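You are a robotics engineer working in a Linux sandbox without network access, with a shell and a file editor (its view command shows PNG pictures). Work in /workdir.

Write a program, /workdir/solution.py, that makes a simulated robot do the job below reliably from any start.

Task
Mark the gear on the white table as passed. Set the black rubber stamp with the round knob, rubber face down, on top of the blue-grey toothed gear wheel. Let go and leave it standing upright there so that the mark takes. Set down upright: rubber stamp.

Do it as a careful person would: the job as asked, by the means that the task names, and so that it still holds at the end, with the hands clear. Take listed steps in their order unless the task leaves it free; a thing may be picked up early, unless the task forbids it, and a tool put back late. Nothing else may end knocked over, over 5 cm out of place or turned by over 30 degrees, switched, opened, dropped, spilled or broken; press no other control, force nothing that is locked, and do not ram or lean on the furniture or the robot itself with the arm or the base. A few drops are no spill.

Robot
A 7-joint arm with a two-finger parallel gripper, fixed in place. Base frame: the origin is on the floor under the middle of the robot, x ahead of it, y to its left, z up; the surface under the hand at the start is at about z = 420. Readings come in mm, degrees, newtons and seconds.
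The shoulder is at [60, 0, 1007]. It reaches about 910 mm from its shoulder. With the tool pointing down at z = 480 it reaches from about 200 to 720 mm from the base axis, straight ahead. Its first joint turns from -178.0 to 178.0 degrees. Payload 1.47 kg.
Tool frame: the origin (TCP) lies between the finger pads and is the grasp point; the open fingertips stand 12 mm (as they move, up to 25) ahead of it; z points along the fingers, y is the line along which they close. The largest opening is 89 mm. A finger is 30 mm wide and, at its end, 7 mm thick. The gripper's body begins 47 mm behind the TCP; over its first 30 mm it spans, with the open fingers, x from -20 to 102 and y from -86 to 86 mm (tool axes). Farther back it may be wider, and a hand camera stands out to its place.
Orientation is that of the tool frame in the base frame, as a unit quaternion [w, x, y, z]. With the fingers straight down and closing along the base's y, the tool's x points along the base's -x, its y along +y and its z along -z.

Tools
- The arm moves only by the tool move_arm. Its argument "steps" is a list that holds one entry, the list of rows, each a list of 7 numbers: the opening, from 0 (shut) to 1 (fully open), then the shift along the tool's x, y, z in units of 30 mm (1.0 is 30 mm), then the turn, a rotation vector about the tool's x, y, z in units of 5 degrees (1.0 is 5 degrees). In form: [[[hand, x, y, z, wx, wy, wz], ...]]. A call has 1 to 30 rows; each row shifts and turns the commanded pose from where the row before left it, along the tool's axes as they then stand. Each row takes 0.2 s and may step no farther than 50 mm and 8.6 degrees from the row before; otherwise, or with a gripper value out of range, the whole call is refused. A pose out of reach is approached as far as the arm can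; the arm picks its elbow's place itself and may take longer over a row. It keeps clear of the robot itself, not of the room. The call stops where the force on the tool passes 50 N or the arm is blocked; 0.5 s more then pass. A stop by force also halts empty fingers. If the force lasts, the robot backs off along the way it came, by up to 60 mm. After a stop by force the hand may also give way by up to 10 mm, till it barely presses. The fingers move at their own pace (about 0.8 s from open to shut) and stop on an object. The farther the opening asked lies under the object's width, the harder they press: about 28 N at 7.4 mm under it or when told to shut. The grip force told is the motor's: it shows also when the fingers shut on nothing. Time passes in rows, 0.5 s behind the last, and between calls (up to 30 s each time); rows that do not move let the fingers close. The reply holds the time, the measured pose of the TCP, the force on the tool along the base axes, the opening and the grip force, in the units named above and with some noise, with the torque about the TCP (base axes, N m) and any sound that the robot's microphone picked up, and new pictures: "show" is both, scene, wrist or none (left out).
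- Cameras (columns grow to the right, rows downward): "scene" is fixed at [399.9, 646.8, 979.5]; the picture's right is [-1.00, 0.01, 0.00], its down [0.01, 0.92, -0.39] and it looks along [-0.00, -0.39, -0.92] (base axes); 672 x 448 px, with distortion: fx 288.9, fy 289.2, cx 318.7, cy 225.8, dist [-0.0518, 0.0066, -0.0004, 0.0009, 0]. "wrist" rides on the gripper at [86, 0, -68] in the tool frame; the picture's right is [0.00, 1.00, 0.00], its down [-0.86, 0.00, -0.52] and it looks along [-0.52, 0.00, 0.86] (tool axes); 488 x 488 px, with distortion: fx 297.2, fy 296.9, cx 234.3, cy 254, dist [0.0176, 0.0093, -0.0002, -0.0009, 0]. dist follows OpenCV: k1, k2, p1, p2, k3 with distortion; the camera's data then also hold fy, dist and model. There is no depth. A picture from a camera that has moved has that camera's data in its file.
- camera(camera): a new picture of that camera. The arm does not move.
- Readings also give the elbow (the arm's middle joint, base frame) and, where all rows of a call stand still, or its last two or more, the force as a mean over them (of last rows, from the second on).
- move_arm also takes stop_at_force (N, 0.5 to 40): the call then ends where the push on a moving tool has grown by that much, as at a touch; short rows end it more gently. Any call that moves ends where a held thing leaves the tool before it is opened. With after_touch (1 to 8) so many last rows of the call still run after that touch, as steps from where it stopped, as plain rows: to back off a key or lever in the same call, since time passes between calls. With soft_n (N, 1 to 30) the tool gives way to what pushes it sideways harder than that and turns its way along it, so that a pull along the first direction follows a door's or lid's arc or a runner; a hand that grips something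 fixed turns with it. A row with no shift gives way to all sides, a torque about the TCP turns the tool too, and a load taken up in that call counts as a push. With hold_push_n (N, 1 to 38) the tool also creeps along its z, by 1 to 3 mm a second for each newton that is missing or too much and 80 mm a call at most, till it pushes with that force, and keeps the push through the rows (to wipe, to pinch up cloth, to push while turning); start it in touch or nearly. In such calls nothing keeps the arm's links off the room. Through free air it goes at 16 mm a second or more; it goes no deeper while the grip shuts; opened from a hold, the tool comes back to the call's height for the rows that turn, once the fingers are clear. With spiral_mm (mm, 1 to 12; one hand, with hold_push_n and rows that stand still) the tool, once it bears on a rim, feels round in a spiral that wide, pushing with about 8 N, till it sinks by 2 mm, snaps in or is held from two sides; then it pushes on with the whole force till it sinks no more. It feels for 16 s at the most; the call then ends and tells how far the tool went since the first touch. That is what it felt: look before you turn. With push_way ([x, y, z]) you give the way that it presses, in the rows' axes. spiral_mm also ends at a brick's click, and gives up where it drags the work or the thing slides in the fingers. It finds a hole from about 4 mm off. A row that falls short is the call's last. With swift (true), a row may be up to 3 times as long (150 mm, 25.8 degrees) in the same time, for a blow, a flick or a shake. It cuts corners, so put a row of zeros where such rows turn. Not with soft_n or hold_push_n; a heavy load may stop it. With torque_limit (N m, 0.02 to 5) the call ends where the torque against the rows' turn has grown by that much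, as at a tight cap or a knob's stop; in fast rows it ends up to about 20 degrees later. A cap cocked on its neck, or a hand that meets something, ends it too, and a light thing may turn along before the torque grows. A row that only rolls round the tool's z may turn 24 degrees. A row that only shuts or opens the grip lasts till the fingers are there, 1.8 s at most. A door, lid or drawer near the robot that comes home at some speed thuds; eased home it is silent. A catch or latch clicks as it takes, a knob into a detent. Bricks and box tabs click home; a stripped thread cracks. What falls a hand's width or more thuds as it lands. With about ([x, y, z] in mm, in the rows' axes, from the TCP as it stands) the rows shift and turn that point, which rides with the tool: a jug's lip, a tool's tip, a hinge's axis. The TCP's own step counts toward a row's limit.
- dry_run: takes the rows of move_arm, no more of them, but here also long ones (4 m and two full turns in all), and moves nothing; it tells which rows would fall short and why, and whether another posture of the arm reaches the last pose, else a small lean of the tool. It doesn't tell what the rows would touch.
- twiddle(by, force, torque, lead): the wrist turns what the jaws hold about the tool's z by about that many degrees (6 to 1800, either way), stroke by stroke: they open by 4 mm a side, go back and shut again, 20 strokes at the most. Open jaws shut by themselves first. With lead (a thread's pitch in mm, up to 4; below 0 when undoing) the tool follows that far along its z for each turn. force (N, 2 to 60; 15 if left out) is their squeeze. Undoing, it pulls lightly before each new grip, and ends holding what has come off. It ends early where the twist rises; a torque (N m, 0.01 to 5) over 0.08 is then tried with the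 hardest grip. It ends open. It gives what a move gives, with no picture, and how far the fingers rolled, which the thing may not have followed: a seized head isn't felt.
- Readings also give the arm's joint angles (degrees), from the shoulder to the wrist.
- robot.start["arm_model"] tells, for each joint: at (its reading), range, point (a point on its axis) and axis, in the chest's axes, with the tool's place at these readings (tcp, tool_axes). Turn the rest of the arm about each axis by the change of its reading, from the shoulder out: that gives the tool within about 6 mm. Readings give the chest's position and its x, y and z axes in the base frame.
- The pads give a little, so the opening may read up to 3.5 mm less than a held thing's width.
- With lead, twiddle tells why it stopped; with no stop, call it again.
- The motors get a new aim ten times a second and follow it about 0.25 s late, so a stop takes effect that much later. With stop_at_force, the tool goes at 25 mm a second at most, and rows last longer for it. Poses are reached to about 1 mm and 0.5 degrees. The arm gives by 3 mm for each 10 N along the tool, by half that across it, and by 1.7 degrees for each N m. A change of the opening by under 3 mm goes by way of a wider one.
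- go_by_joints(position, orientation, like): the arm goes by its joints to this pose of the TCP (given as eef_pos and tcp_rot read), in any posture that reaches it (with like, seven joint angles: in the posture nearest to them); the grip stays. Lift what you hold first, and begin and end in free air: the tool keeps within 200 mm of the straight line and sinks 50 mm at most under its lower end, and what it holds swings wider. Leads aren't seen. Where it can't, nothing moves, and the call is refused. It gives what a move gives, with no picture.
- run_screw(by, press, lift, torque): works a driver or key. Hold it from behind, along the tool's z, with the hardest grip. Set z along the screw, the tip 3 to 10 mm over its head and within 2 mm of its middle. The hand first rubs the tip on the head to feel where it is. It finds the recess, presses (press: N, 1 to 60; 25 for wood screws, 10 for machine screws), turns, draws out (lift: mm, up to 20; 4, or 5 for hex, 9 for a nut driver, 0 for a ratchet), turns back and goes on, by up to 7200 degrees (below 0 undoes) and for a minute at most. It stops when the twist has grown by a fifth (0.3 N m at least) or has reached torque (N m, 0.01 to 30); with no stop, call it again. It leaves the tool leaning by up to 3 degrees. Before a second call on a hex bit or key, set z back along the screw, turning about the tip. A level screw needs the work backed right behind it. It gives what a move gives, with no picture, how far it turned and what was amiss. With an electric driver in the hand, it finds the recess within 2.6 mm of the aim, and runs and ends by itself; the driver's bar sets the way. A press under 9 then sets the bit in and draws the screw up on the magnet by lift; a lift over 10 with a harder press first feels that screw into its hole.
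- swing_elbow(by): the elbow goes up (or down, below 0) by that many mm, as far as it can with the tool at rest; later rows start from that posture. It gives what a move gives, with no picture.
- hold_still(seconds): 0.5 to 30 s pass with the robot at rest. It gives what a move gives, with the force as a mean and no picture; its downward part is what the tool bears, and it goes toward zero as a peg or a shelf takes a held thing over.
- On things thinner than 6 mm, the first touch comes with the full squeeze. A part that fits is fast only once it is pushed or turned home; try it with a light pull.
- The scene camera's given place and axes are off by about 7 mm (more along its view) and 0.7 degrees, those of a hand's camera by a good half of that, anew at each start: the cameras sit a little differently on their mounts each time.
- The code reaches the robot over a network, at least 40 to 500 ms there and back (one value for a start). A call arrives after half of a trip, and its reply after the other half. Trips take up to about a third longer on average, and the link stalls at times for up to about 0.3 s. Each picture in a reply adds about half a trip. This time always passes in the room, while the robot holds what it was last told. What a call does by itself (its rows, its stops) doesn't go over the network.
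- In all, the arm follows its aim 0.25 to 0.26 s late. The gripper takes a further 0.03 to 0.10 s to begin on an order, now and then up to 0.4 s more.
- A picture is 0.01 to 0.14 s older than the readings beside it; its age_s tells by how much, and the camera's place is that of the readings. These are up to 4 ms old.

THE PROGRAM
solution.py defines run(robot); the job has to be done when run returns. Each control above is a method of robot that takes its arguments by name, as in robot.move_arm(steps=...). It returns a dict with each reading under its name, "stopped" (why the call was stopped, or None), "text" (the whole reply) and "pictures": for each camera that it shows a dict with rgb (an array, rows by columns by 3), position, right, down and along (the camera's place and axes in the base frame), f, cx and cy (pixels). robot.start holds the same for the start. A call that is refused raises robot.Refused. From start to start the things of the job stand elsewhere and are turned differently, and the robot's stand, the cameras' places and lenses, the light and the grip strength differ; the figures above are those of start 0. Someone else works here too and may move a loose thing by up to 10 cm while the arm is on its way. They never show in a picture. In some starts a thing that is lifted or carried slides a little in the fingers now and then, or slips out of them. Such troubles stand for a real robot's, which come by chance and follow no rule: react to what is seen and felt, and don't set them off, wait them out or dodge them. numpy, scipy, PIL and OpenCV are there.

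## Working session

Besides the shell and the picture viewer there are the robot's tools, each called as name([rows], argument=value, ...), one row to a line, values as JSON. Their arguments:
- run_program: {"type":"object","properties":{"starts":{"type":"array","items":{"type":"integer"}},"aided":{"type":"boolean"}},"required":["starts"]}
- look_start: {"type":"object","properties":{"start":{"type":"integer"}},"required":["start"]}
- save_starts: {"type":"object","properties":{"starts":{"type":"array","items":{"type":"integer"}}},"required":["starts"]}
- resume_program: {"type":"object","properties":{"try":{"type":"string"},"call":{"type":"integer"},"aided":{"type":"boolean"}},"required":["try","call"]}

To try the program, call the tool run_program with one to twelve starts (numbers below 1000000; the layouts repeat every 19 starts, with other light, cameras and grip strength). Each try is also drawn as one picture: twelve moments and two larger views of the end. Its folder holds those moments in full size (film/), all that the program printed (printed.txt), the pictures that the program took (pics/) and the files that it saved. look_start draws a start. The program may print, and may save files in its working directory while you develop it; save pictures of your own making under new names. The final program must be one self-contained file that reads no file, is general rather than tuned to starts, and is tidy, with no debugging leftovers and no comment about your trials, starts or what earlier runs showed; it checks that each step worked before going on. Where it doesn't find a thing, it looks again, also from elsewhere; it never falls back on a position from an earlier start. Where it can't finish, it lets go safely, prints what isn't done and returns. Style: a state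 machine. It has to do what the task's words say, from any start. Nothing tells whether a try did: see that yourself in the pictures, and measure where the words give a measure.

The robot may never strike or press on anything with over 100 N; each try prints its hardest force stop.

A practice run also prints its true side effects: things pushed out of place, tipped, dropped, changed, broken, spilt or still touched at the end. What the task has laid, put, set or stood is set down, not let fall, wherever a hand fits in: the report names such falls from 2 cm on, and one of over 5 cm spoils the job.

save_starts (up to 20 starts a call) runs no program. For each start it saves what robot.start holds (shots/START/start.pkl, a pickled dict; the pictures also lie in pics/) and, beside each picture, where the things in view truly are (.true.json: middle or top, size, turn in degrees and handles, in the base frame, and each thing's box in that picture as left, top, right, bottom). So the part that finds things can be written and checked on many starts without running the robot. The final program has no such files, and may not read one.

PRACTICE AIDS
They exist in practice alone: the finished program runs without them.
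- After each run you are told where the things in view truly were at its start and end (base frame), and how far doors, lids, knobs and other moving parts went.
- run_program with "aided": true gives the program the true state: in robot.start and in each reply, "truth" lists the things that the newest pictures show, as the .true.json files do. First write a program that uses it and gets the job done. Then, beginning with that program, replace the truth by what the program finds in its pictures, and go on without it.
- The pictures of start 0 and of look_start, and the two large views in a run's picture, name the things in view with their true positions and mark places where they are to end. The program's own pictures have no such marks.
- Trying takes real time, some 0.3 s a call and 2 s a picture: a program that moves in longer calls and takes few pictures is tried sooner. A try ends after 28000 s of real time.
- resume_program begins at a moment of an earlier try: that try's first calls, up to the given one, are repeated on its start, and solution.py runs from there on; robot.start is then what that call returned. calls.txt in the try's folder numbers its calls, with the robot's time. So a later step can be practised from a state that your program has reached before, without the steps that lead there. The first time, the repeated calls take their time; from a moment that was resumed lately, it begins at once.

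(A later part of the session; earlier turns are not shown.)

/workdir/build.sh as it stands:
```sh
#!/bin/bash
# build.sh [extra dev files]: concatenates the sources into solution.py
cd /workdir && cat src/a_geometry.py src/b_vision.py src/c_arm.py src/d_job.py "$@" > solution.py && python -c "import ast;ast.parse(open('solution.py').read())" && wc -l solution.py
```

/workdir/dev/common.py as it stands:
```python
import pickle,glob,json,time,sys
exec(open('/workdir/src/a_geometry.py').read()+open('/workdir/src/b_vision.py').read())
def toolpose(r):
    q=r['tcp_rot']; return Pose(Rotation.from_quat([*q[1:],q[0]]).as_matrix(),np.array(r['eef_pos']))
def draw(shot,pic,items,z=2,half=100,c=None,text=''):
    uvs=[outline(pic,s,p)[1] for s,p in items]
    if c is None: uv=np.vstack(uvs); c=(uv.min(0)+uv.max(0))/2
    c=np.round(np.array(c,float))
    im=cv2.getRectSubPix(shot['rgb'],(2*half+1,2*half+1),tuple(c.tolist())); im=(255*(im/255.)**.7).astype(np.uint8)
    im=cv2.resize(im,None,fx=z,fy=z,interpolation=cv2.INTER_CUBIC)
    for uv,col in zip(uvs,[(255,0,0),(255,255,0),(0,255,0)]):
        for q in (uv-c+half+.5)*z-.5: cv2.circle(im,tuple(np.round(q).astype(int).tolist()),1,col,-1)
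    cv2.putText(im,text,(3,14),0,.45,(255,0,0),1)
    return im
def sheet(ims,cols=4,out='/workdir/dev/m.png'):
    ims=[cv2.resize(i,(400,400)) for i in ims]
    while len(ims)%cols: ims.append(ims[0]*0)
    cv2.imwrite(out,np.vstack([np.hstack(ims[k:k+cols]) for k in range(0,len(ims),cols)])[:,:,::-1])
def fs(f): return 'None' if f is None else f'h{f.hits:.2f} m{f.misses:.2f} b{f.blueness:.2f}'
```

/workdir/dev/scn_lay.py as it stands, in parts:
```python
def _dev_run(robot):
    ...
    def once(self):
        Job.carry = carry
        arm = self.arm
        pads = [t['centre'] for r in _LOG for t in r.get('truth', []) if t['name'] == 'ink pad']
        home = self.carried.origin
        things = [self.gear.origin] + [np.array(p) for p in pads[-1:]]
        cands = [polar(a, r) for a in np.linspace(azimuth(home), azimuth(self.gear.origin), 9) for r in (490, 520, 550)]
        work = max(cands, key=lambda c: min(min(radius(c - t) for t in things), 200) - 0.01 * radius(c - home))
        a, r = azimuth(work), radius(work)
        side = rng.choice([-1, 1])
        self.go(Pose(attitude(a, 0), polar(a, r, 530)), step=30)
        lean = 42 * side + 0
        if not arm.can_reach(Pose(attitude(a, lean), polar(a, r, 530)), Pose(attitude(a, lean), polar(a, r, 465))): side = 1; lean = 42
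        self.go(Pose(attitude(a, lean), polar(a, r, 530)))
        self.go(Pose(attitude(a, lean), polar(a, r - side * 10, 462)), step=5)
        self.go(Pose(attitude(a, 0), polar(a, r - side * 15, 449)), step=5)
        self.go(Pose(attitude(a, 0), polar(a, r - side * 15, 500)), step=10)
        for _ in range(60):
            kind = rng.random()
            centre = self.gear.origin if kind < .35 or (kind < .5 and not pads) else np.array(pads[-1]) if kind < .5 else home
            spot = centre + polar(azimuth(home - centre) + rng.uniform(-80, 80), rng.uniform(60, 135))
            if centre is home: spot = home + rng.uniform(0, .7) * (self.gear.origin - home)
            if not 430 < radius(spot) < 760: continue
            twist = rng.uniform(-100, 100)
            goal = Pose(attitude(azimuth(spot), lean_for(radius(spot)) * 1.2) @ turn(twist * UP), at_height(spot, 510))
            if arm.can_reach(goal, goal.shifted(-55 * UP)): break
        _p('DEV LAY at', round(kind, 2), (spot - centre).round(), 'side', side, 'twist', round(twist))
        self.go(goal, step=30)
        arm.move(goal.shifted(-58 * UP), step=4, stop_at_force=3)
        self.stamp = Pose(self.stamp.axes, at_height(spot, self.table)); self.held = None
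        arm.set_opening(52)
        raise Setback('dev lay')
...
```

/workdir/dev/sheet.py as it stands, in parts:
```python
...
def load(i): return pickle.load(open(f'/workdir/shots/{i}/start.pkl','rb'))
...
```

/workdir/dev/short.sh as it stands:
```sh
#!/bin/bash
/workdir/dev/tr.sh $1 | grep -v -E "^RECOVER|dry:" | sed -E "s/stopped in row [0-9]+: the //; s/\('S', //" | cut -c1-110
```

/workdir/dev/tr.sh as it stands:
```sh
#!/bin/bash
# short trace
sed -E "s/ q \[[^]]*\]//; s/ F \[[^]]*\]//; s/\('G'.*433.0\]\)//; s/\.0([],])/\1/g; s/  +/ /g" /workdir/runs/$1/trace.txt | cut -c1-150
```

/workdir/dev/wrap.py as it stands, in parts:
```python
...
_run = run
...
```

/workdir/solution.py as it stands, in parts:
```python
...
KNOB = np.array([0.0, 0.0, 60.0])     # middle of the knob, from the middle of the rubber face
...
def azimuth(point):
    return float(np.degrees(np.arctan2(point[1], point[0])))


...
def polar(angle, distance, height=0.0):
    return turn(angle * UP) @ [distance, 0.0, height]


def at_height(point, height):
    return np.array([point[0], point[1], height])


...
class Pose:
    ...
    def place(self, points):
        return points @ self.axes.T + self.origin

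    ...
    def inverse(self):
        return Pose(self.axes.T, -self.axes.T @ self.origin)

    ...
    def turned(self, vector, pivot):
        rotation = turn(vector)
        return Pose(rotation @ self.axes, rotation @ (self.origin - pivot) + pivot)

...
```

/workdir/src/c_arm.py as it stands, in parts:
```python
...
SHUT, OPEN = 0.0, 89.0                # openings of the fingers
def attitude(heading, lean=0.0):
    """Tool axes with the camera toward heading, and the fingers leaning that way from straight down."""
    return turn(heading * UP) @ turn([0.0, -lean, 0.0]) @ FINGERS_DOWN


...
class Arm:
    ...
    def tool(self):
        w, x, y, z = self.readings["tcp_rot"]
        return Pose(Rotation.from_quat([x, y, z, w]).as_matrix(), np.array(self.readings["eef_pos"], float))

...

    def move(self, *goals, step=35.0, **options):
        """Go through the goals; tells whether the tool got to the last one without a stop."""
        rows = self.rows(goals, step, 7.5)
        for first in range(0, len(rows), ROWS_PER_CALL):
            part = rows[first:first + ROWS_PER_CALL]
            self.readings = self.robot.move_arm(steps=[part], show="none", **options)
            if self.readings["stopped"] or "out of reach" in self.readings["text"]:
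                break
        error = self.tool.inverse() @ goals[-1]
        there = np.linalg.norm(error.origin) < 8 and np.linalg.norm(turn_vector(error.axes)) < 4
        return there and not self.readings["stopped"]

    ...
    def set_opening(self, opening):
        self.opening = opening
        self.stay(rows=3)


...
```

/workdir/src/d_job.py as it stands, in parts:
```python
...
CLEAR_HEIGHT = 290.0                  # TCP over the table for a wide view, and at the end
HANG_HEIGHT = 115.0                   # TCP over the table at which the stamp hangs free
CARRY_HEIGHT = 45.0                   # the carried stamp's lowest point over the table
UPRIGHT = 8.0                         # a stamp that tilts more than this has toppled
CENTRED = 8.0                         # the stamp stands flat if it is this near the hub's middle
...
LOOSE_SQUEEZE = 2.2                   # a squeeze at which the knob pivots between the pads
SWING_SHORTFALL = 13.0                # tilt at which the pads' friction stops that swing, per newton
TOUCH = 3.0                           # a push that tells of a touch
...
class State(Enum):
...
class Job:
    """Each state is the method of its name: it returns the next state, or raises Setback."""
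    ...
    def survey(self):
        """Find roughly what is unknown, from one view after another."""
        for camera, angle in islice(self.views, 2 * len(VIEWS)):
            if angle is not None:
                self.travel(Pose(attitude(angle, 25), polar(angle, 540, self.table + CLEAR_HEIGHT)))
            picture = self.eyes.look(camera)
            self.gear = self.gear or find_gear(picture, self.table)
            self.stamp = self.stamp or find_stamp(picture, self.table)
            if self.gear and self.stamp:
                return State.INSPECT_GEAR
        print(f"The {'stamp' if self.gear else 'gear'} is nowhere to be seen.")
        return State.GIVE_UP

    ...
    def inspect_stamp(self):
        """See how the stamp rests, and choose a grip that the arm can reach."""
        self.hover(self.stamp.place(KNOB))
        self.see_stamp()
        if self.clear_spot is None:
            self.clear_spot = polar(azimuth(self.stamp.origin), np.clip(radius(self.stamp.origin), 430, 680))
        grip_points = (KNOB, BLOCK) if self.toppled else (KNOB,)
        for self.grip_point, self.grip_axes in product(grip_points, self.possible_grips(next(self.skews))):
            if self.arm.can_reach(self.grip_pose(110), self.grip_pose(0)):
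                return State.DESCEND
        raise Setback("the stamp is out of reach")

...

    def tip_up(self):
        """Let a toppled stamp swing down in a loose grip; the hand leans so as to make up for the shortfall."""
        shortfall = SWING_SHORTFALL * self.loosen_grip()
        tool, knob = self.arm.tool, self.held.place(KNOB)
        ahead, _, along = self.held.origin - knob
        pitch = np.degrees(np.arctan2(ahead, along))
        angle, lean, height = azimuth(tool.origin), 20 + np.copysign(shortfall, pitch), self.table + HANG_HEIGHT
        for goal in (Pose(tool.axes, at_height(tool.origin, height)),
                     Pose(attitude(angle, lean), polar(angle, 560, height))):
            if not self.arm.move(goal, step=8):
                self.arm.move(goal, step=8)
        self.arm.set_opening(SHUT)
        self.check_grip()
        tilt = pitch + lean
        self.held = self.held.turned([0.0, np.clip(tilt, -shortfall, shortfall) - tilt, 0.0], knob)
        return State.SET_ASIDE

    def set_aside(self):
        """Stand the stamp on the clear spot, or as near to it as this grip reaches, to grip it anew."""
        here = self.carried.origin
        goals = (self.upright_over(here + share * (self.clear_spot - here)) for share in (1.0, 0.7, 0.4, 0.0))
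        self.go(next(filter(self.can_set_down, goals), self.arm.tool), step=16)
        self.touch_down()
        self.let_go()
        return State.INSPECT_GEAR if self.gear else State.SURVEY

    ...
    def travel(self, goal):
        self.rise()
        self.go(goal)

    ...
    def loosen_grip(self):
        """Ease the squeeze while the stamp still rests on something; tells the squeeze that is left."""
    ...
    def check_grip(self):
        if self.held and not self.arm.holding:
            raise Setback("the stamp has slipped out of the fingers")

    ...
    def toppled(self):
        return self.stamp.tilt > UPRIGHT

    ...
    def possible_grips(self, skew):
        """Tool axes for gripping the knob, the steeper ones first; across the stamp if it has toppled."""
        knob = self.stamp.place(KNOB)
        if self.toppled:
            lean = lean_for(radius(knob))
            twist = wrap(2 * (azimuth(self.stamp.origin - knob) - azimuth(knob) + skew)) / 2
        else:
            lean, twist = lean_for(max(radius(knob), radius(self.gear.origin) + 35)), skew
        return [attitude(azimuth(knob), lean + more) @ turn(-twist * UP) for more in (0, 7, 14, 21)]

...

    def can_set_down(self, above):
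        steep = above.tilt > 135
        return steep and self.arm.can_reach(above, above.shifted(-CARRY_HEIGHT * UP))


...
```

```bash
cd /workdir && for s in 023_start85 023_start87; do echo == $s; dev/short.sh $s | grep -B12 -A12 -m1 "not where it was seen" | cut -c1-95; done; for s in 023_start81 021_start74; do echo == $s; dev/short.sh $s | grep -B9 -A1 -m1 "has moved" | cut -c1-95; done
```

```text
== 023_start85
 35.4 4 n [474 334 601] w 51.5 0.1 [533, 349, 436], 97, 89) 
 37.1 3 n [474 334 601] w 88.7 0.0 [533, 349, 436], 97, 89) 
INSPECT_STAMP
 38.4 3 n [476 336 599] w 88.7 0.0 [533, 349, 436], 97, 89) 
 39.3 1 w [476 336 599] w 88.7 0.0 [533, 349, 436], 97, 89) 
 find_stamp [533.9 350.2 437.2] yaw -82 tilt 86.1 h0.93 m0.01 b1.39 1.2s 
DESCEND
 42.4 4 n [553 352 562] w 88.7 0.1 [533, 349, 436], 97, 89) 
 44.2 3 n [553 353 562] w 51.8 0.1 [533, 349, 436], 97, 89) 
 47.1 6 n [556 354 506] w 51.5 0.0 [457, 394, 436], 98, 89) 
 48.1 1 w [556 354 506] w 51.5 0.1 [457, 394, 436], 98, 89) 
 find_stamp None 5.6s
!! Setback('the stamp is not where it was seen')
 54.4 2 n [556 354 506] w 51.5 0.0 [457, 394, 436], 98, 89) 
 56.3 5 n [558 354 600] w 51.8 0.2 [457, 394, 436], 98, 89) 
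 58.0 3 n [558 354 600] w 89.0 0.0 [457, 394, 436], 98, 89) 
SURVEY
 60.3 7 n [504 185 710] w 89.0 0.1 [457, 394, 436], 98, 89) 
 61.2 1 w [504 186 710] w 89.0 0.1 [457, 394, 436], 98, 89) 
 find_stamp [459.5 394.4 435.6] yaw -83 tilt 86.9 h0.97 m0.00 b1.50 2.3s 
INSPECT_GEAR
 66.5 12 n [463 520 601] w 89.0 0.0 [457, 394, 436], 98, 89) 
 68.2 1 w [462 520 601] w 89.0 0.0 [457, 394, 436], 98, 89) 
 find_gear [463. 519.8 433.2] yaw -0 tilt 0.0 h1.00 m0.00 b1.67 0.1s 
INSPECT_STAMP
== 023_start87
 90.5 4 n [379 233 600] w 51.7 0.1 [282, 263, 436], -131, 89) 
 92.0 3 n [379 233 600] w 88.1 0.1 [282, 263, 436], -131, 89) 
INSPECT_STAMP
 93.4 3 n [383 236 601] w 88.1 0.2 [282, 263, 436], -131, 89) 
 94.2 1 w [384 236 601] w 88.1 0.0 [282, 263, 436], -131, 89) 
 find_stamp [282.3 264.4 436.3] yaw -131 tilt 90.2 h0.91 m0.01 b1.52 3.1s 
DESCEND
 98.5 10 n [266 277 558] w 88.1 0.0 [282, 263, 436], -131, 89) 
 100.1 3 n [266 277 558] w 52.0 0.0 [282, 263, 436], -131, 89) 
 102.9 6 n [267 278 504] w 52.0 0.0 [374, 234, 436], -131, 89) 
 103.7 1 w [267 278 504] w 52.0 0.1 [374, 234, 436], -131, 89) 
 find_stamp None 4.3s
!! Setback('the stamp is not where it was seen')
 109.0 2 n [267 278 504] w 52.0 0.0 [374, 234, 436], -131, 89) 
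 110.6 5 n [267 279 600] w 52.0 0.1 [374, 234, 436], -131, 89) 
 112.2 3 n [267 279 600] w 88.3 0.1 [374, 234, 436], -131, 89) 
SURVEY
 114.7 9 n [507 185 710] w 88.3 0.0 [374, 234, 436], -131, 89) 
 115.5 1 w [507 186 710] w 88.3 0.1 [374, 234, 436], -131, 89) 
 find_stamp [374.6 236.3 436.6] yaw -131 tilt 91.2 h0.99 m0.01 b1.39 1.1s 
INSPECT_GEAR
 120.2 14 n [268 548 601] w 88.3 0.1 [374, 234, 436], -131, 89) 
 121.0 1 w [267 547 600] w 88.3 0.0 [374, 234, 436], -131, 89) 
 find_gear [267.6 547.9 433.1] yaw -0 tilt 0.0 h1.00 m0.00 b1.84 0.1s 
INSPECT_STAMP
== 023_start81
 40.6 6 n [441 214 597] w 88.6 0.0 [503, 175, 436], 71, 89) 
 42.3 1 w [441 215 598] w 88.6 0.0 [503, 175, 436], 71, 89) 
 find_stamp [504.4 174.5 434.4] yaw 72 tilt 87.2 h0.93 m0.02 b1.34 1.5s 
DESCEND
 45.7 6 n [525 168 558] w 88.6 0.0 [503, 175, 436], 71, 89) 
 47.3 3 n [524 167 558] w 51.7 0.0 [503, 175, 436], 71, 89) 
 50.2 6 n [523 168 503] w 51.7 0.0 [541, 139, 436], 71, 89) 
 51.1 1 w [523 168 504] w 51.7 0.1 [542, 138, 436], 71, 89) 
 find_stamp [542.9 138.2 435.7] yaw -109 tilt 87.6 h0.93 m0.00 b1.56 1.8s 
!! Setback('the stamp has moved')
 53.6 2 n [523 168 504] w 51.7 0.1 [542, 138, 436], 71, 89) 
== 021_start74
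INSPECT_STAMP
 70.4 13 n [553 195 602] w 88.4 0.1 [547, 191, 466], -98, 15) 
 71.3 1 w [552 196 602] w 88.4 0.0 [547, 191, 466], -98, 15) 
 find_stamp [551.2 196.5 465.2] yaw 85 tilt 1.8 h0.59 m0.15 b1.55 5.7s 
DESCEND
 78.3 2 n [550 196 599] w 88.4 0.0 [547, 191, 466], -98, 15) 
 81.2 6 n [550 196 543] w 88.4 0.1 [547, 191, 466], -98, 15) 
 82.0 1 w [550 196 543] w 88.4 0.1 [547, 191, 466], -98, 15) 
 find_stamp [548. 191.8 466.5] yaw 82 tilt 14.1 h0.97 m0.00 b1.53 0.1s 
!! Setback('the stamp has moved')
 83.3 2 n [550 196 543] w 88.4 0.1 [547, 191, 466], -98, 15) 
```

```bash
cd /workdir && python - <<'EOF'
p='src/d_job.py'; s=open(p).read()
def rep(a,b):
    global s
    assert s.count(a)==1,(s.count(a),a)
    s=s.replace(a,b)
def block(start,end,new):
    global s
    i=s.index(start); j=s.index(end,i)
    s=s[:i]+new+s[j:]
rep("SWING_SHORTFALL = 13.0 ","SWING_SHORTFALL = 12.0 ")
rep("for more in (0, 7, 14, 21)]","for more in (0, 7, 14)]")
rep('''        for self.grip_point, self.grip_axes in product(grip_points, self.possible_grips(next(self.skews))):
''','''        for point, axes in product(grip_points, self.possible_grips(next(self.skews))):
            self.grip_point, self.grip_axes = point, axes
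''')
block("    def tip_up(self):","    def set_aside(self):",'''    def tip_up(self):
        """Let a toppled stamp swing down in a loose grip, and reckon how it then lies in the hand.

        Friction stops the swing short. The hand leans by that much to the foot's side,
        so that the stamp is upright once the hand is back at an easy lean.
        """
        shortfall = SWING_SHORTFALL * self.loosen_grip()
        knob = self.held.place(KNOB)
        foot = self.held.origin - knob
        pitch = np.degrees(np.arctan2(foot[0], foot[2]))
        lean = EASY_LEAN + np.copysign(shortfall, pitch)
        raised = Pose(self.arm.tool.axes, at_height(self.arm.tool.origin, self.table + HANG_HEIGHT))
        angle = azimuth(raised.origin)
        leaning = Pose(attitude(angle, lean), polar(angle, EASY_RADIUS, raised.origin[2]))
        for goal in (raised, leaning):
            if not self.arm.move(goal, step=8):       # so light a grip may be taken for a loss
                self.arm.move(goal, step=8)
        self.arm.set_opening(SHUT)
        self.check_grip()
        tilt = pitch + lean
        self.held = self.held.turned([0.0, np.clip(tilt, -shortfall, shortfall) - tilt, 0.0], knob)
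        return State.SET_ASIDE

''')
rep('''UPRIGHT = 8.0 ''','''EASY_RADIUS = 560.0                   # here the arm reaches with any lean that the job needs
EASY_LEAN = 20.0                      # with this lean the arm reaches all over the table
UPRIGHT = 8.0 ''')
rep('''self.travel(Pose(attitude(angle, 25), polar(angle, 540, self.table + CLEAR_HEIGHT)))''','''self.travel(Pose(attitude(angle, 25), polar(angle, 540, self.table + CLEAR_HEIGHT)))''')
rep('''"""Tool axes for gripping the knob, the steeper ones first; across the stamp if it has toppled."""''','''"""Tool axes for gripping the stamp, the steeper ones first; across it if it has toppled."""''')
rep('''    def can_set_down(self, above):
''','''    def can_set_down(self, above):
        """Whether the arm can lower the stamp from there, with the hand steep enough to clear the table."""
''')
open(p,'w').write(s)
p='src/c_arm.py'; s=open(p).read()
rep('''    def move(self, *goals, step=35.0, **options):
        """Go through the goals; tells whether the tool got to the last one without a stop."""
        rows = self.rows(goals, step, 7.5)''','''    def move(self, goal, step=35.0, **options):
        """Go to the goal; tells whether the tool got there without a stop."""
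        rows = self.rows([goal], step, 7.5)''')
rep("self.tool.inverse() @ goals[-1]","self.tool.inverse() @ goal")
open(p,'w').write(s)
p='dev/scn_lay.py'; s=open(p).read()
rep("side = rng.choice([-1, 1])","side = 1")
rep("twist = rng.uniform(-100, 100)","twist = rng.uniform(-175, 175)")
open(p,'w').write(s)
EOF
cat > dev/scn_giveup.py <<'EOF'


def _dev_run(robot):
    """Even starts of the batch: the stamp is never found. Odd: the gear vanishes for good once the stamp is held."""
    global find_gear, find_stamp, MAX_STATES
    x = robot.start['truth']
    mode = int(abs(robot.start['pictures']['scene']['position'][0]) * 10) % 3
    print('mode', mode)
    if mode == 0:
        find_stamp = lambda *a, **k: None
    elif mode == 1:
        carry = Job.carry
        def once(self):
            global find_gear
            find_gear = lambda *a, **k: None
            return carry(self)
        Job.carry = once
    else:
        MAX_STATES = 6
    _run(robot)
EOF
python -m pyflakes solution.py 2>&1 | head -3; ./build.sh dev/wrap.py dev/scn_giveup.py
```

```text
python3.13: No module named pyflakes
998 solution.py
```

run_program(starts=[0,1,2,3,4], aided=true)

```text
start 0: the program ran to its end; ended at 55 s after 27 calls; force stops 0; side effects: none; picture: runs/024_start0/film.png
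truly, at the start (base frame, mm): rubber stamp middle [570.0, 151.0, 459.0], turned 155.0 degrees; drive gear middle [204.0, 651.0, 433.0], turned 159.0 degrees; ink pad middle [637.0, 467.0, 428.0], turned 45.0 degrees
truly, at the end (base frame, mm): rubber stamp middle [570.0, 151.0, 459.0], turned 155.0 degrees; drive gear middle [204.0, 651.0, 433.0], turned 159.0 degrees
mode 0
The stamp is nowhere to be seen.
Not done: the stamp could not be seen to stand upright on the gear.

start 1: the program ran to its end; ended at 58 s after 27 calls; force stops 0; side effects: none; picture: runs/024_start1/film.png
truly, at the start (base frame, mm): rubber stamp middle [417.0, -141.0, 459.0], turned 66.0 degrees; drive gear middle [674.0, 17.0, 433.0], turned 13.0 degrees; ink pad middle [550.0, -184.0, 428.0], turned 0.0 degrees
truly, at the end (base frame, mm): rubber stamp middle [417.0, -141.0, 459.0], turned 66.0 degrees; drive gear middle [674.0, 17.0, 433.0], turned 13.0 degrees; ink pad middle [550.0, -184.0, 428.0], turned 0.0 degrees
mode 0
The stamp is nowhere to be seen.
Not done: the stamp could not be seen to stand upright on the gear.

start 2: the program ran to its end; ended at 116 s after 54 calls; force stops 0; side effects: none; picture: runs/024_start2/film.png
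truly, at the start (base frame, mm): rubber stamp middle [506.0, 295.0, 459.0], turned 74.0 degrees; drive gear middle [148.0, 514.0, 433.0], turned -15.0 degrees; ink pad middle [519.0, 490.0, 428.0], turned 45.0 degrees
truly, at the end (base frame, mm): rubber stamp middle [504.0, 295.0, 459.0], turned 74.0 degrees; drive gear middle [148.0, 514.0, 433.0], turned -15.0 degrees; wrapped gearbox middle [688.0, -615.0, 579.0], turned 50.0 degrees
mode 1
ALIGN: the gear is not under the stamp
The gear is nowhere to be seen.
Not done: the stamp could not be seen to stand upright on the gear.

start 3: the program ran to its end; ended at 65 s after 27 calls; force stops 0; side effects: none; picture: runs/024_start3/film.png
truly, at the start (base frame, mm): rubber stamp middle [433.0, 594.0, 459.0], turned 33.0 degrees; drive gear middle [266.0, 496.0, 433.0], turned 85.0 degrees
truly, at the end (base frame, mm): rubber stamp middle [433.0, 594.0, 459.0], turned 33.0 degrees; drive gear middle [266.0, 496.0, 433.0], turned 85.0 degrees
mode 0
The stamp is nowhere to be seen.
Not done: the stamp could not be seen to stand upright on the gear.

start 4: the program ran to its end; ended at 111 s after 53 calls; force stops 0; side effects: none; picture: runs/024_start4/film.png
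truly, at the start (base frame, mm): rubber stamp middle [455.0, 292.0, 459.0], turned 28.0 degrees; drive gear middle [400.0, 486.0, 433.0], turned 18.0 degrees; ink pad middle [688.0, 302.0, 428.0], turned 45.0 degrees
truly, at the end (base frame, mm): rubber stamp middle [455.0, 291.0, 459.0], turned 21.0 degrees; drive gear middle [400.0, 486.0, 433.0], turned 18.0 degrees
mode 1
ALIGN: the gear is not under the stamp
The gear is nowhere to be seen.
Not done: the stamp could not be seen to stand upright on the gear.
```

```bash
cd /workdir && ./build.sh dev/wrap.py dev/scn_lay.py; export OMP_NUM_THREADS=1; head -30 dev/t_scene.py; timeout 550 python dev/t_scene.py 2>&1 | tail -15 | cut -c1-200
```

```text
1018 solution.py
exec(open('/workdir/dev/common.py').read())
from multiprocessing import Pool
np.set_printoptions(suppress=True)
def one(i):
    out=[]
    d=pickle.load(open(f'shots/{i}/start.pkl','rb'))
    T={t['name']:t for t in json.load(open(f'shots/{i}/pics/000_scene.true.json'))['things']}
    for cam in('scene','wrist'):
        if cam=='scene': pic=Picture(d['pictures'][cam],12)
        else:
            tl=toolpose(d); ce=camera_error(d['pictures'][cam],tl,d['grip_width'])
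            pic=Picture(d['pictures'][cam],0 if ce is not None else 4,tl.axes@ce if ce is not None else 0); pic.hide([tl.place(p) for p in hand_parts(d['grip_width'])])
        for name,fn,S,dz in(('drive gear',find_gear,GEAR,13),('rubber stamp',find_stamp,STAMP,39)):
            p=fn(pic,420); c=np.array(T[name]['centre'])
            if p is None: out.append((i,cam,name,None)); continue
            j=judge(pic,S,p); out.append((i,cam,name,[np.linalg.norm((p.place(np.array([0,0,dz]))-c)[:2]),p.tilt,j.hits,j.misses,j.blueness]))
    return out
if __name__=='__main__':
    with Pool(2) as P: res=sum(P.map(one,sorted(int(p.split('/')[1]) for p in glob.glob('shots/*'))),[])
    st={}
    for i,cam,name,v in res:
        if (v is None and cam=='scene') or (v and (v[0]>45 or v[1]>20)): print('BAD',i,cam,name,v and np.round(v,2))
        elif v: st.setdefault((cam,name),[]).append(v)
    for k,v in st.items(): print(k,len(v)); print(np.percentile(v,[0,10,50,90,100],axis=0).round(2).T)
 [ 0.84  0.95  1.    1.    1.  ]
 [ 0.    0.    0.    0.02  0.05]
 [ 1.14  1.23  1.33  1.43  1.55]]
('wrist', 'rubber stamp') 43
[[0.21 0.9  2.18 4.29 5.23]
 [0.08 0.19 0.5  0.85 1.3 ]
 [0.73 0.87 0.99 1.   1.  ]
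 [0.   0.   0.   0.01 0.03]
 [1.21 1.26 1.37 1.44 1.56]]
('wrist', 'drive gear') 24
[[0.18 1.01 2.78 4.23 5.37]
 [0.   0.   0.   0.   0.  ]
 [0.71 0.84 1.   1.   1.  ]
 [0.   0.   0.   0.   0.  ]
 [1.47 1.5  1.65 1.89 2.01]]
```

run_program(starts=[89,90,91,92,93,94,95,96,97,98,99,79], aided=true)

```text
start 89: the program ran to its end; ended at 58 s after 34 calls; force stops 0; side effects: none; picture: runs/025_start89/film.png
truly, at the start (base frame, mm): rubber stamp middle [318.0, 379.0, 459.0], turned -168.0 degrees; drive gear middle [297.0, 604.0, 433.0], turned 40.0 degrees
truly, at the end (base frame, mm): rubber stamp middle [296.0, 603.0, 485.0], turned -154.0 degrees; drive gear middle [297.0, 604.0, 433.0], turned 40.0 degrees
CARRY: the arm does not reach that far
Done: the stamp stands upright on the gear.

start 90: the program ran to its end; ended at 160 s after 86 calls; force stops 0; side effects: none; picture: runs/025_start90/film.png
truly, at the start (base frame, mm): rubber stamp middle [689.0, 225.0, 459.0], turned -112.0 degrees; drive gear middle [342.0, 445.0, 433.0], turned -10.0 degrees
truly, at the end (base frame, mm): rubber stamp middle [341.0, 445.0, 485.0], turned -109.0 degrees; drive gear middle [342.0, 445.0, 433.0], turned -10.0 degrees; ink pad middle [639.0, 422.0, 428.0], turned 45.0 degrees
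CARRY: the arm does not reach that far
LIFT: the arm does not reach that far
CARRY: the stamp has slipped out of the fingers
DESCEND: the stamp is not where it was seen
TIP_UP: the stamp has slipped out of the fingers
Done: the stamp stands upright on the gear.

start 91: the program ran to its end; ended at 296 s after 145 calls; force stops 0; side effects: none; picture: runs/025_start91/film.png
truly, at the start (base frame, mm): rubber stamp middle [491.0, 278.0, 459.0], turned -155.0 degrees; drive gear middle [219.0, 578.0, 433.0], turned -80.0 degrees
truly, at the end (base frame, mm): rubber stamp middle [221.0, 579.0, 485.0], turned 69.0 degrees; drive gear middle [219.0, 578.0, 433.0], turned -80.0 degrees
CARRY: dev lay
DESCEND: stopped in row 6: the force on the tool changed by as much as was asked; the commanded pose now lies on the row's line, as far along as the tool got
DESCEND: stopped in row 6: the force on the tool changed by as much as was asked; the commanded pose now lies on the row's line, as far along as the tool got
DESCEND: stopped in row 6: the force on the tool changed by as much as was asked; the commanded pose now lies on the row's line, as far along as the tool got
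DESCEND: stopped in row 6: the force on the tool changed by as much as was asked; the commanded pose now lies on the row's line, as far along as the tool got
Done: the stamp stands upright on the gear.

start 92: the program ran to its end; ended at 134 s after 79 calls; force stops 0; side effects: none; picture: runs/025_start92/film.png
truly, at the start (base frame, mm): rubber stamp middle [713.0, 154.0, 459.0], turned -75.0 degrees; drive gear middle [284.0, 366.0, 433.0], turned -87.0 degrees; ink pad middle [742.0, 319.0, 428.0], turned 45.0 degrees
truly, at the end (base frame, mm): rubber stamp middle [281.0, 365.0, 485.0], turned -111.0 degrees; drive gear middle [284.0, 366.0, 433.0], turned -87.0 degrees
CARRY: the stamp has slipped out of the fingers
TIP_UP: the stamp has slipped out of the fingers
Done: the stamp stands upright on the gear.

start 93: the program ran to its end; ended at 215 s after 104 calls; force stops 0; side effects: none; picture: runs/025_start93/film.png
truly, at the start (base frame, mm): rubber stamp middle [634.0, -24.0, 459.0], turned -112.0 degrees; drive gear middle [392.0, 554.0, 433.0], turned 118.0 degrees; ink pad middle [609.0, 227.0, 428.0], turned 45.0 degrees
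truly, at the end (base frame, mm): rubber stamp middle [393.0, 555.0, 485.0], turned -36.0 degrees; drive gear middle [392.0, 554.0, 433.0], turned 118.0 degrees
CARRY: dev lay
SET_ASIDE: the stamp has slipped out of the fingers
LIFT: the stamp has slipped out of the fingers
Done: the stamp stands upright on the gear.

start 94: the program ran to its end; ended at 156 s after 86 calls; force stops 0; side effects: none; picture: runs/025_start94/film.png
truly, at the start (base frame, mm): rubber stamp middle [289.0, 370.0, 459.0], turned -53.0 degrees; drive gear middle [103.0, 522.0, 433.0], turned -25.0 degrees; ink pad middle [492.0, 498.0, 428.0], turned 45.0 degrees
truly, at the end (base frame, mm): rubber stamp middle [102.0, 523.0, 485.0], turned 169.0 degrees; drive gear middle [103.0, 522.0, 433.0], turned -25.0 degrees
CARRY: dev lay
DESCEND: the stamp has moved
Done: the stamp stands upright on the gear.

start 95: the program ran to its end; ended at 1235 s after 743 calls; force stops 0; side effects: none; picture: runs/025_start95/film.png
truly, at the start (base frame, mm): rubber stamp middle [570.0, 151.0, 459.0], turned 155.0 degrees; drive gear middle [204.0, 651.0, 433.0], turned 159.0 degrees
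truly, at the end (base frame, mm): rubber stamp middle [570.0, 151.0, 459.0], turned 130.0 degrees; drive gear middle [204.0, 651.0, 433.0], turned 159.0 degrees; ink pad middle [637.0, 467.0, 428.0], turned 45.0 degrees
CARRY: the arm does not reach that far
LIFT: the arm does not reach that far
CARRY: the arm does not reach that far
INSPECT_GEAR: the arm does not reach that far
INSPECT_GEAR: the arm does not reach that far
INSPECT_GEAR: the arm does not reach that far
INSPECT_GEAR: the arm does not reach that far
INSPECT_GEAR: the arm does not reach that far
INSPECT_GEAR: the arm does not reach that far
INSPECT_GEAR: the arm does not reach that far
INSPECT_GEAR: the arm does not reach that far
INSPECT_GEAR: the arm does not reach that far
INSPECT_GEAR: the arm does not reach that far
INSPECT_GEAR: the arm does not reach that far
INSPECT_GEAR: the arm does not reach that far
INSPECT_GEAR: the arm does not reach that far
INSPECT_GEAR: the arm does not reach that far
INSPECT_GEAR: the arm does not reach that far
INSPECT_GEAR: the arm does not reach that far
INSPECT_GEAR: the arm does not reach that far
INSPECT_GEAR: the arm does not reach that far
INSPECT_GEAR: the arm does not reach that far
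INSPECT_GEAR: the arm does not reach that far
INSPECT_GEAR: the arm does not reach that far
INSPECT_GEAR: the arm does not reach that far
INSPECT_GEAR: the arm does not reach that far
INSPECT_GEAR: the arm does not reach that far
INSPECT_GEAR: the arm does not reach that far
INSPECT_GEAR: the arm does not reach that far
INSPECT_GEAR: the arm does not reach that far
INSPECT_GEAR: the arm does not reach that far
INSPECT_GEAR: the arm does not reach that far
INSPECT_GEAR: the arm does not reach that far
INSPECT_GEAR: the arm does not reach that far
INSPECT_GEAR: the arm does not reach that far
INSPECT_GEAR: the arm does not reach that far
INSPECT_GEAR: the arm does not reach that far
Not done: the stamp could not be seen to stand upright on the gear.

start 96: the program ran to its end; ended at 146 s after 83 calls; force stops 0; side effects: none; picture: runs/025_start96/film.png
truly, at the start (base frame, mm): rubber stamp middle [417.0, -141.0, 459.0], turned 66.0 degrees; drive gear middle [674.0, 17.0, 433.0], turned 13.0 degrees; ink pad middle [550.0, -184.0, 428.0], turned 0.0 degrees
truly, at the end (base frame, mm): rubber stamp middle [672.0, 17.0, 485.0], turned 83.0 degrees; drive gear middle [674.0, 17.0, 433.0], turned 13.0 degrees; ink pad middle [550.0, -184.0, 428.0], turned 0.0 degrees
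CARRY: the stamp has slipped out of the fingers
Done: the stamp stands upright on the gear.

start 97: the program ran to its end; ended at 162 s after 87 calls; force stops 0; side effects: none; picture: runs/025_start97/film.png
truly, at the start (base frame, mm): rubber stamp middle [506.0, 295.0, 459.0], turned 74.0 degrees; drive gear middle [148.0, 514.0, 433.0], turned -15.0 degrees
truly, at the end (base frame, mm): rubber stamp middle [147.0, 512.0, 485.0], turned -17.0 degrees; drive gear middle [148.0, 514.0, 433.0], turned -15.0 degrees
CARRY: dev lay
Done: the stamp stands upright on the gear.

start 98: the program ran to its end; ended at 251 s after 264 calls; force stops 0; side effects: none; picture: runs/025_start98/film.png
truly, at the start (base frame, mm): rubber stamp middle [433.0, 594.0, 459.0], turned 33.0 degrees; drive gear middle [266.0, 496.0, 433.0], turned 85.0 degrees
truly, at the end (base frame, mm): rubber stamp middle [294.0, 407.0, 459.0], turned 44.0 degrees; drive gear middle [266.0, 496.0, 433.0], turned 85.0 degrees; ink pad middle [550.0, 510.0, 428.0], turned 45.0 degrees; empty crate middle [361.0, 530.0, 200.0], turned 45.0 degrees; empty crate middle [587.0, 304.0, 200.0], turned 45.0 degrees
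T: the arm does not reach that far
LIFT: the arm does not reach that far
LIFT: the arm does not reach that far
LIFT: the arm does not reach that far
LIFT: the arm does not reach that far
LIFT: the arm does not reach that far
LIFT: the arm does not reach that far
LIFT: the arm does not reach that far
LIFT: the arm does not reach that far
LIFT: the arm does not reach that far
LIFT: the arm does not reach that far
LIFT: the arm does not reach that far
LIFT: the arm does not reach that far
LIFT: the arm does not reach that far
LIFT: the arm does not reach that far
LIFT: the arm does not reach that far
LIFT: the arm does not reach that far
LIFT: the arm does not reach that far
LIFT: the arm does not reach that far
LIFT: the arm does not reach that far
LIFT: the arm does not reach that far
LIFT: the arm does not reach that far
LIFT: the arm does not reach that far
LIFT: the arm does not reach that far
LIFT: the arm does not reach that far
LIFT: the arm does not reach that far
LIFT: the arm does not reach that far
LIFT: the arm does not reach that far
LIFT: the arm does not reach that far
LIFT: the arm does not reach that far
LIFT: the arm does not reach that far
LIFT: the arm does not reach that far
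LIFT: the arm does not reach that far
LIFT: the arm does not reach that far
LIFT: the arm does not reach that far
LIFT: the arm does not reach that far
LIFT: the arm does not reach that far
LIFT: the arm does not reach that far
LIFT: the arm does not reach that far
LIFT: the arm does not reach that far
LIFT: the arm does not reach that far
LIFT: the arm does not reach that far
LIFT: the arm does not reach that far
LIFT: the arm does not reach that far
LIFT: the arm does not reach that far
LIFT: the arm does not reach that far
LIFT: the arm does not reach that far
LIFT: the arm does not reach that far
LIFT: the arm does not reach that far
LIFT: the arm does not reach that far
LIFT: the arm does not reach that far
LIFT: the arm does not reach that far
LIFT: the arm does not reach that far
LIFT: the arm does not reach that far
LIFT: the arm does not reach that far
LIFT: the arm does not reach that far
LIFT: the arm does not reach that far
LIFT: the arm does not reach that far
LIFT: the arm does not reach that far
LIFT: the arm does not reach that far
LIFT: the arm does not reach that far
LIFT: the arm does not reach that far
LIFT: the arm does not reach that far
Not done: the stamp could not be seen to stand upright on the gear.
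GIVE_UP: the arm does not reach that far

start 99: the program ran to its end; ended at 137 s after 78 calls; force stops 0; side effects: none; picture: runs/025_start99/film.png
truly, at the start (base frame, mm): rubber stamp middle [455.0, 292.0, 459.0], turned 28.0 degrees; drive gear middle [400.0, 486.0, 433.0], turned 18.0 degrees
truly, at the end (base frame, mm): rubber stamp middle [400.0, 488.0, 485.0], turned -41.0 degrees; drive gear middle [400.0, 487.0, 433.0], turned 18.0 degrees
CARRY: dev lay
Done: the stamp stands upright on the gear.

start 79: the program ran to its end; ended at 307 s after 265 calls; force stops 0; side effects: none; picture: runs/025_start79/film.png
truly, at the start (base frame, mm): rubber stamp middle [433.0, 594.0, 459.0], turned 33.0 degrees; drive gear middle [266.0, 496.0, 433.0], turned 85.0 degrees
truly, at the end (base frame, mm): rubber stamp middle [289.0, 398.0, 459.0], turned 43.0 degrees; drive gear middle [266.0, 496.0, 433.0], turned 85.0 degrees; ink pad middle [550.0, 510.0, 428.0], turned 45.0 degrees
T: the arm does not reach that far
LIFT: the arm does not reach that far
LIFT: the arm does not reach that far
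LIFT: the arm does not reach that far
LIFT: the arm does not reach that far
LIFT: the arm does not reach that far
LIFT: the arm does not reach that far
LIFT: the arm does not reach that far
LIFT: the arm does not reach that far
LIFT: the arm does not reach that far
LIFT: the arm does not reach that far
LIFT: the arm does not reach that far
LIFT: the arm does not reach that far
LIFT: the arm does not reach that far
LIFT: the arm does not reach that far
LIFT: the arm does not reach that far
LIFT: the arm does not reach that far
LIFT: the arm does not reach that far
LIFT: the arm does not reach that far
LIFT: the arm does not reach that far
LIFT: the arm does not reach that far
LIFT: the arm does not reach that far
LIFT: the arm does not reach that far
LIFT: the arm does not reach that far
LIFT: the arm does not reach that far
LIFT: the arm does not reach that far
LIFT: the arm does not reach that far
LIFT: the arm does not reach that far
LIFT: the arm does not reach that far
LIFT: the arm does not reach that far
LIFT: the arm does not reach that far
LIFT: the arm does not reach that far
LIFT: the arm does not reach that far
LIFT: the arm does not reach that far
LIFT: the arm does not reach that far
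LIFT: the arm does not reach that far
LIFT: the arm does not reach that far
LIFT: the arm does not reach that far
LIFT: the arm does not reach that far
LIFT: the arm does not reach that far
LIFT: the arm does not reach that far
LIFT: the arm does not reach that far
LIFT: the arm does not reach that far
LIFT: the arm does not reach that far
LIFT: the arm does not reach that far
LIFT: the arm does not reach that far
LIFT: the arm does not reach that far
LIFT: the arm does not reach that far
LIFT: the arm does not reach that far
LIFT: the arm does not reach that far
LIFT: the arm does not reach that far
LIFT: the arm does not reach that far
LIFT: the arm does not reach that far
LIFT: the arm does not reach that far
LIFT: the arm does not reach that far
LIFT: the arm does not reach that far
LIFT: the arm does not reach that far
LIFT: the arm does not reach that far
LIFT: the arm does not reach that far
LIFT: the arm does not reach that far
LIFT: the arm does not reach that far
LIFT: the arm does not reach that far
LIFT: the arm does not reach that far
Not done: the stamp could not be seen to stand upright on the gear.
GIVE_UP: the arm does not reach that far
```

```bash
cd /workdir && for s in 89 95 98; do echo == $s; grep -B4 -A14 -m1 "SHORT" runs/025_start$s/trace.txt | grep -v -E "^RECOVER|^!!|find_" | sed -E "s/ F \[[^]]*\]//; s/\('[SG]'.*\)//" | cut -c1-110; done; grep -m3 -A3 "^INSPECT_GEAR" runs/025_start95/trace.txt | sed -E "s/ F \[[^]]*\]//; s/\('[SG]'.*\)//" | cut -c1-110 | tail -8; python - <<'EOF'
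import pickle
L=pickle.load(open('/workdir/runs/025_start98/log.pkl','rb'))
print([(j['range']) for j in L[0]['arm_model']['joints']] if 'joints' in L[0]['arm_model'] else L[0]['arm_model'])
print([r['text'] for r in L if 'out of reach' in r['text']][3][:900])
EOF
```

```text
== 89
LIFT
   28.1 4 n [319 378 528] w 31.1 28.1 q [ 58  62  -1 123   4 -16   4]    
   29.4 2 n [316 375 530] w 31.1 27.1 q [ 56  59   0 117   4   4   3]    
   32.1 6 n [314 376 530] w 31.1 27.8 q [ 90  86 -25 125   4 -62  43]    
   34.8 14 n [312 369 488] w 31.1 27.3 q [ 89  94 -23 117   7 -63  42]   SHORT 
   35.8 2 n [312 369 488] w 31.1 27.6 q [ 89  94 -23 117   7 -63  42]    
LIFT
   37.3 4 n [313 369 530] w 31.1 27.7 q [ 91  87 -26 126   4 -63  45]    
CARRY
   41.2 16 n [296 602 527] w 31.1 26.9 q [ 58  78  11  75 -35  18  28]    
ALIGN
   42.0 1 w [295 602 527] w 31.1 27.3 q [ 58  78  11  75 -35  18  28]    
SET_DOWN
   45.2 30 n [295 604 508] w 31.1 27.2 q [ 59  82  11  71 -34  18  27]  stopped in row 12: the force on the to
   46.5 30 n [295 603 508] w 31.1 27.7 q [ 59  82  11  71 -34  18  27]  stopped in row 4: the force on the too
   47.5 1 w [296 602 508] w 31.1 27.6 q [ 59  82  11  71 -34  18  27]    
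== 95
LIFT
   41.0 2 n [523 140 531] w 31.2 25.9 q [-21  92  36 119   6 -64 -52]    
CARRY
   47.8 30 n [370 516 528] w 31.2 25.7 q [  45   85   36   73   84  -31 -104]    
   49.6 14 n [313 571 528] w 31.2 25.9 q [  57  104   63   31   95  -47 -148]   SHORT 
   50.6 2 n [313 572 528] w 31.2 25.3 q [  57  104   63   31   94  -47 -148]    
LIFT
   51.5 1 n [313 572 528] w 31.2 26.6 q [  57  104   63   31   94  -47 -148]    
   dry: short
SET_ASIDE
   58.4 30 n [559 206 527] w 31.2 25.9 q [  -2   86   47   83   81  -41 -111]    
   59.8 4 n [569 150 528] w 31.2 26.0 q [  -8   85   46   86   82  -41 -111]    
   65.5 30 n [567 150 482] w 31.2 25.9 q [  -6   92   44   79   79  -39 -110]  stopped in row 25: the force on
   66.6 19 n [567 150 482] w 31.2 25.9 q [  -6   92   44   79   79  -39 -110]  stopped in row 2: the force on 
   68.2 3 n [567 150 482] w 52.1 0.1 q [  -6   92   44   79   79  -39 -110]    
   70.0 6 n [568 150 600] w 52.1 0.0 q [ -13   76   51   94   86  -45 -112]    
   71.7 3 n [568 150 600] w 88.8 0.1 q [ -13   76   51   94   86  -45 -112]    
== 98
LIFT
   21.6 4 n [433 595 526] w 31.0 14.7 q [ 69  87 -15  59  34  17 -14]    
   24.1 9 n [289 396 531] w 30.3 22.8 q [ 72  60  -6 114  40   8 -25]    
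   27.5 6 n [288 397 530] w 30.3 23.5 q [104  92 -34 124   0 -61  59]    
   30.1 14 n [287 393 490] w 30.3 23.0 q [108 102 -35 117   6 -60  64]   SHORT 
   31.1 2 n [287 393 490] w 30.3 22.8 q [108 102 -35 117   6 -60  64]    
LIFT
   32.1 4 n [286 391 494] w 30.3 22.8 q [108 101 -34 118   5 -60  64]   SHORT 
   33.1 2 n [286 391 494] w 30.3 22.8 q [108 101 -34 118   5 -60  64]    
LIFT
   33.9 4 n [286 391 494] w 30.3 22.8 q [108 101 -34 118   5 -60  64]   SHORT 
   34.9 2 n [286 391 494] w 30.3 23.0 q [108 101 -34 118   5 -60  64]    
LIFT
   35.6 4 n [286 391 494] w 30.3 22.6 q [108 101 -34 118   5 -60  64]   SHORT 
   74.9 20 n [436 466 600] w 88.8 0.1 q [  41  100   74   28   95  -65 -156]   SHORT 
!! Setback('the arm does not reach that far')
RECOVER
--
INSPECT_GEAR
   109.8 20 n [439 463 601] w 88.6 0.1 q [  39  101   76   30   92  -66 -155]   SHORT 
!! Setback('the arm does not reach that far')
RECOVER
{'at': [96.4, 35.43, 2.48, 125.77, -4.29, 18.77, -77.37], 'range': [[-175.0, 175.0], [-116.0, 118.0], [-175.0, 175.0], [-3.0, 181.0], [-175.0, 175.0], [-95.0, 178.0], [-175.0, 175.0]], 'point': [[60.0, 0.0, 0.0], [60.0, 0.0, 0.0], [41.1, 168.8, 238.7], [34.1, 211.0, 208.3], [-0.3, 391.8, -90.8], [-0.3, 391.8, -90.8], [-16.8, 466.2, -187.6]], 'axis': [[0.0, 0.0, 1.0], [-0.9938, -0.1114, 0.0], [-0.0646, 0.5762, 0.8148], [-0.9889, -0.1464, 0.0251], [-0.0708, 0.3157, -0.9462], [-0.9764, -0.216, 0.001], [-0.0013, 0.0015, -1.0]], 'slides': [False, False, False, False, False, False, False], 'tcp': [-17.0, 466.4, -337.4], 'tool_axes': [[-1.0, 0.0026, 0.0013], [0.0026, 1.0, 0.0015], [-0.0013, 0.0015, -1.0]]}
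clock: 35.6
eef_pos: [286.1, 391.3, 494.2]
tcp_rot: [-0.163, 0.833, 0.42, 0.322]
contact_force: [0.1, 0.4, -0.8]
ft_torque: [-0.02, 0.01, 0.0]
grip_width: 30.3
gripper_force: 22.6
joint angles: [108.2, 100.6, -34.5, 118.5, 5.3, -60.1, 64.3]
elbow: [1.6, 275.5, 910.8]
out of reach, approached as far as the arm can: row 1 (row 1: the arm would meet the robot's body; short by 10.0 mm and 0.0 degrees)
joints allow a turn about the tool's z of: [0.0, -10.0]
chest position: [0.1, 0.0, 1007.0]
chest axes: [[1.0, 0.0, 0.0], [0.0, 1.0, 0.0], [0.0, 0.0, 1.0]]
```

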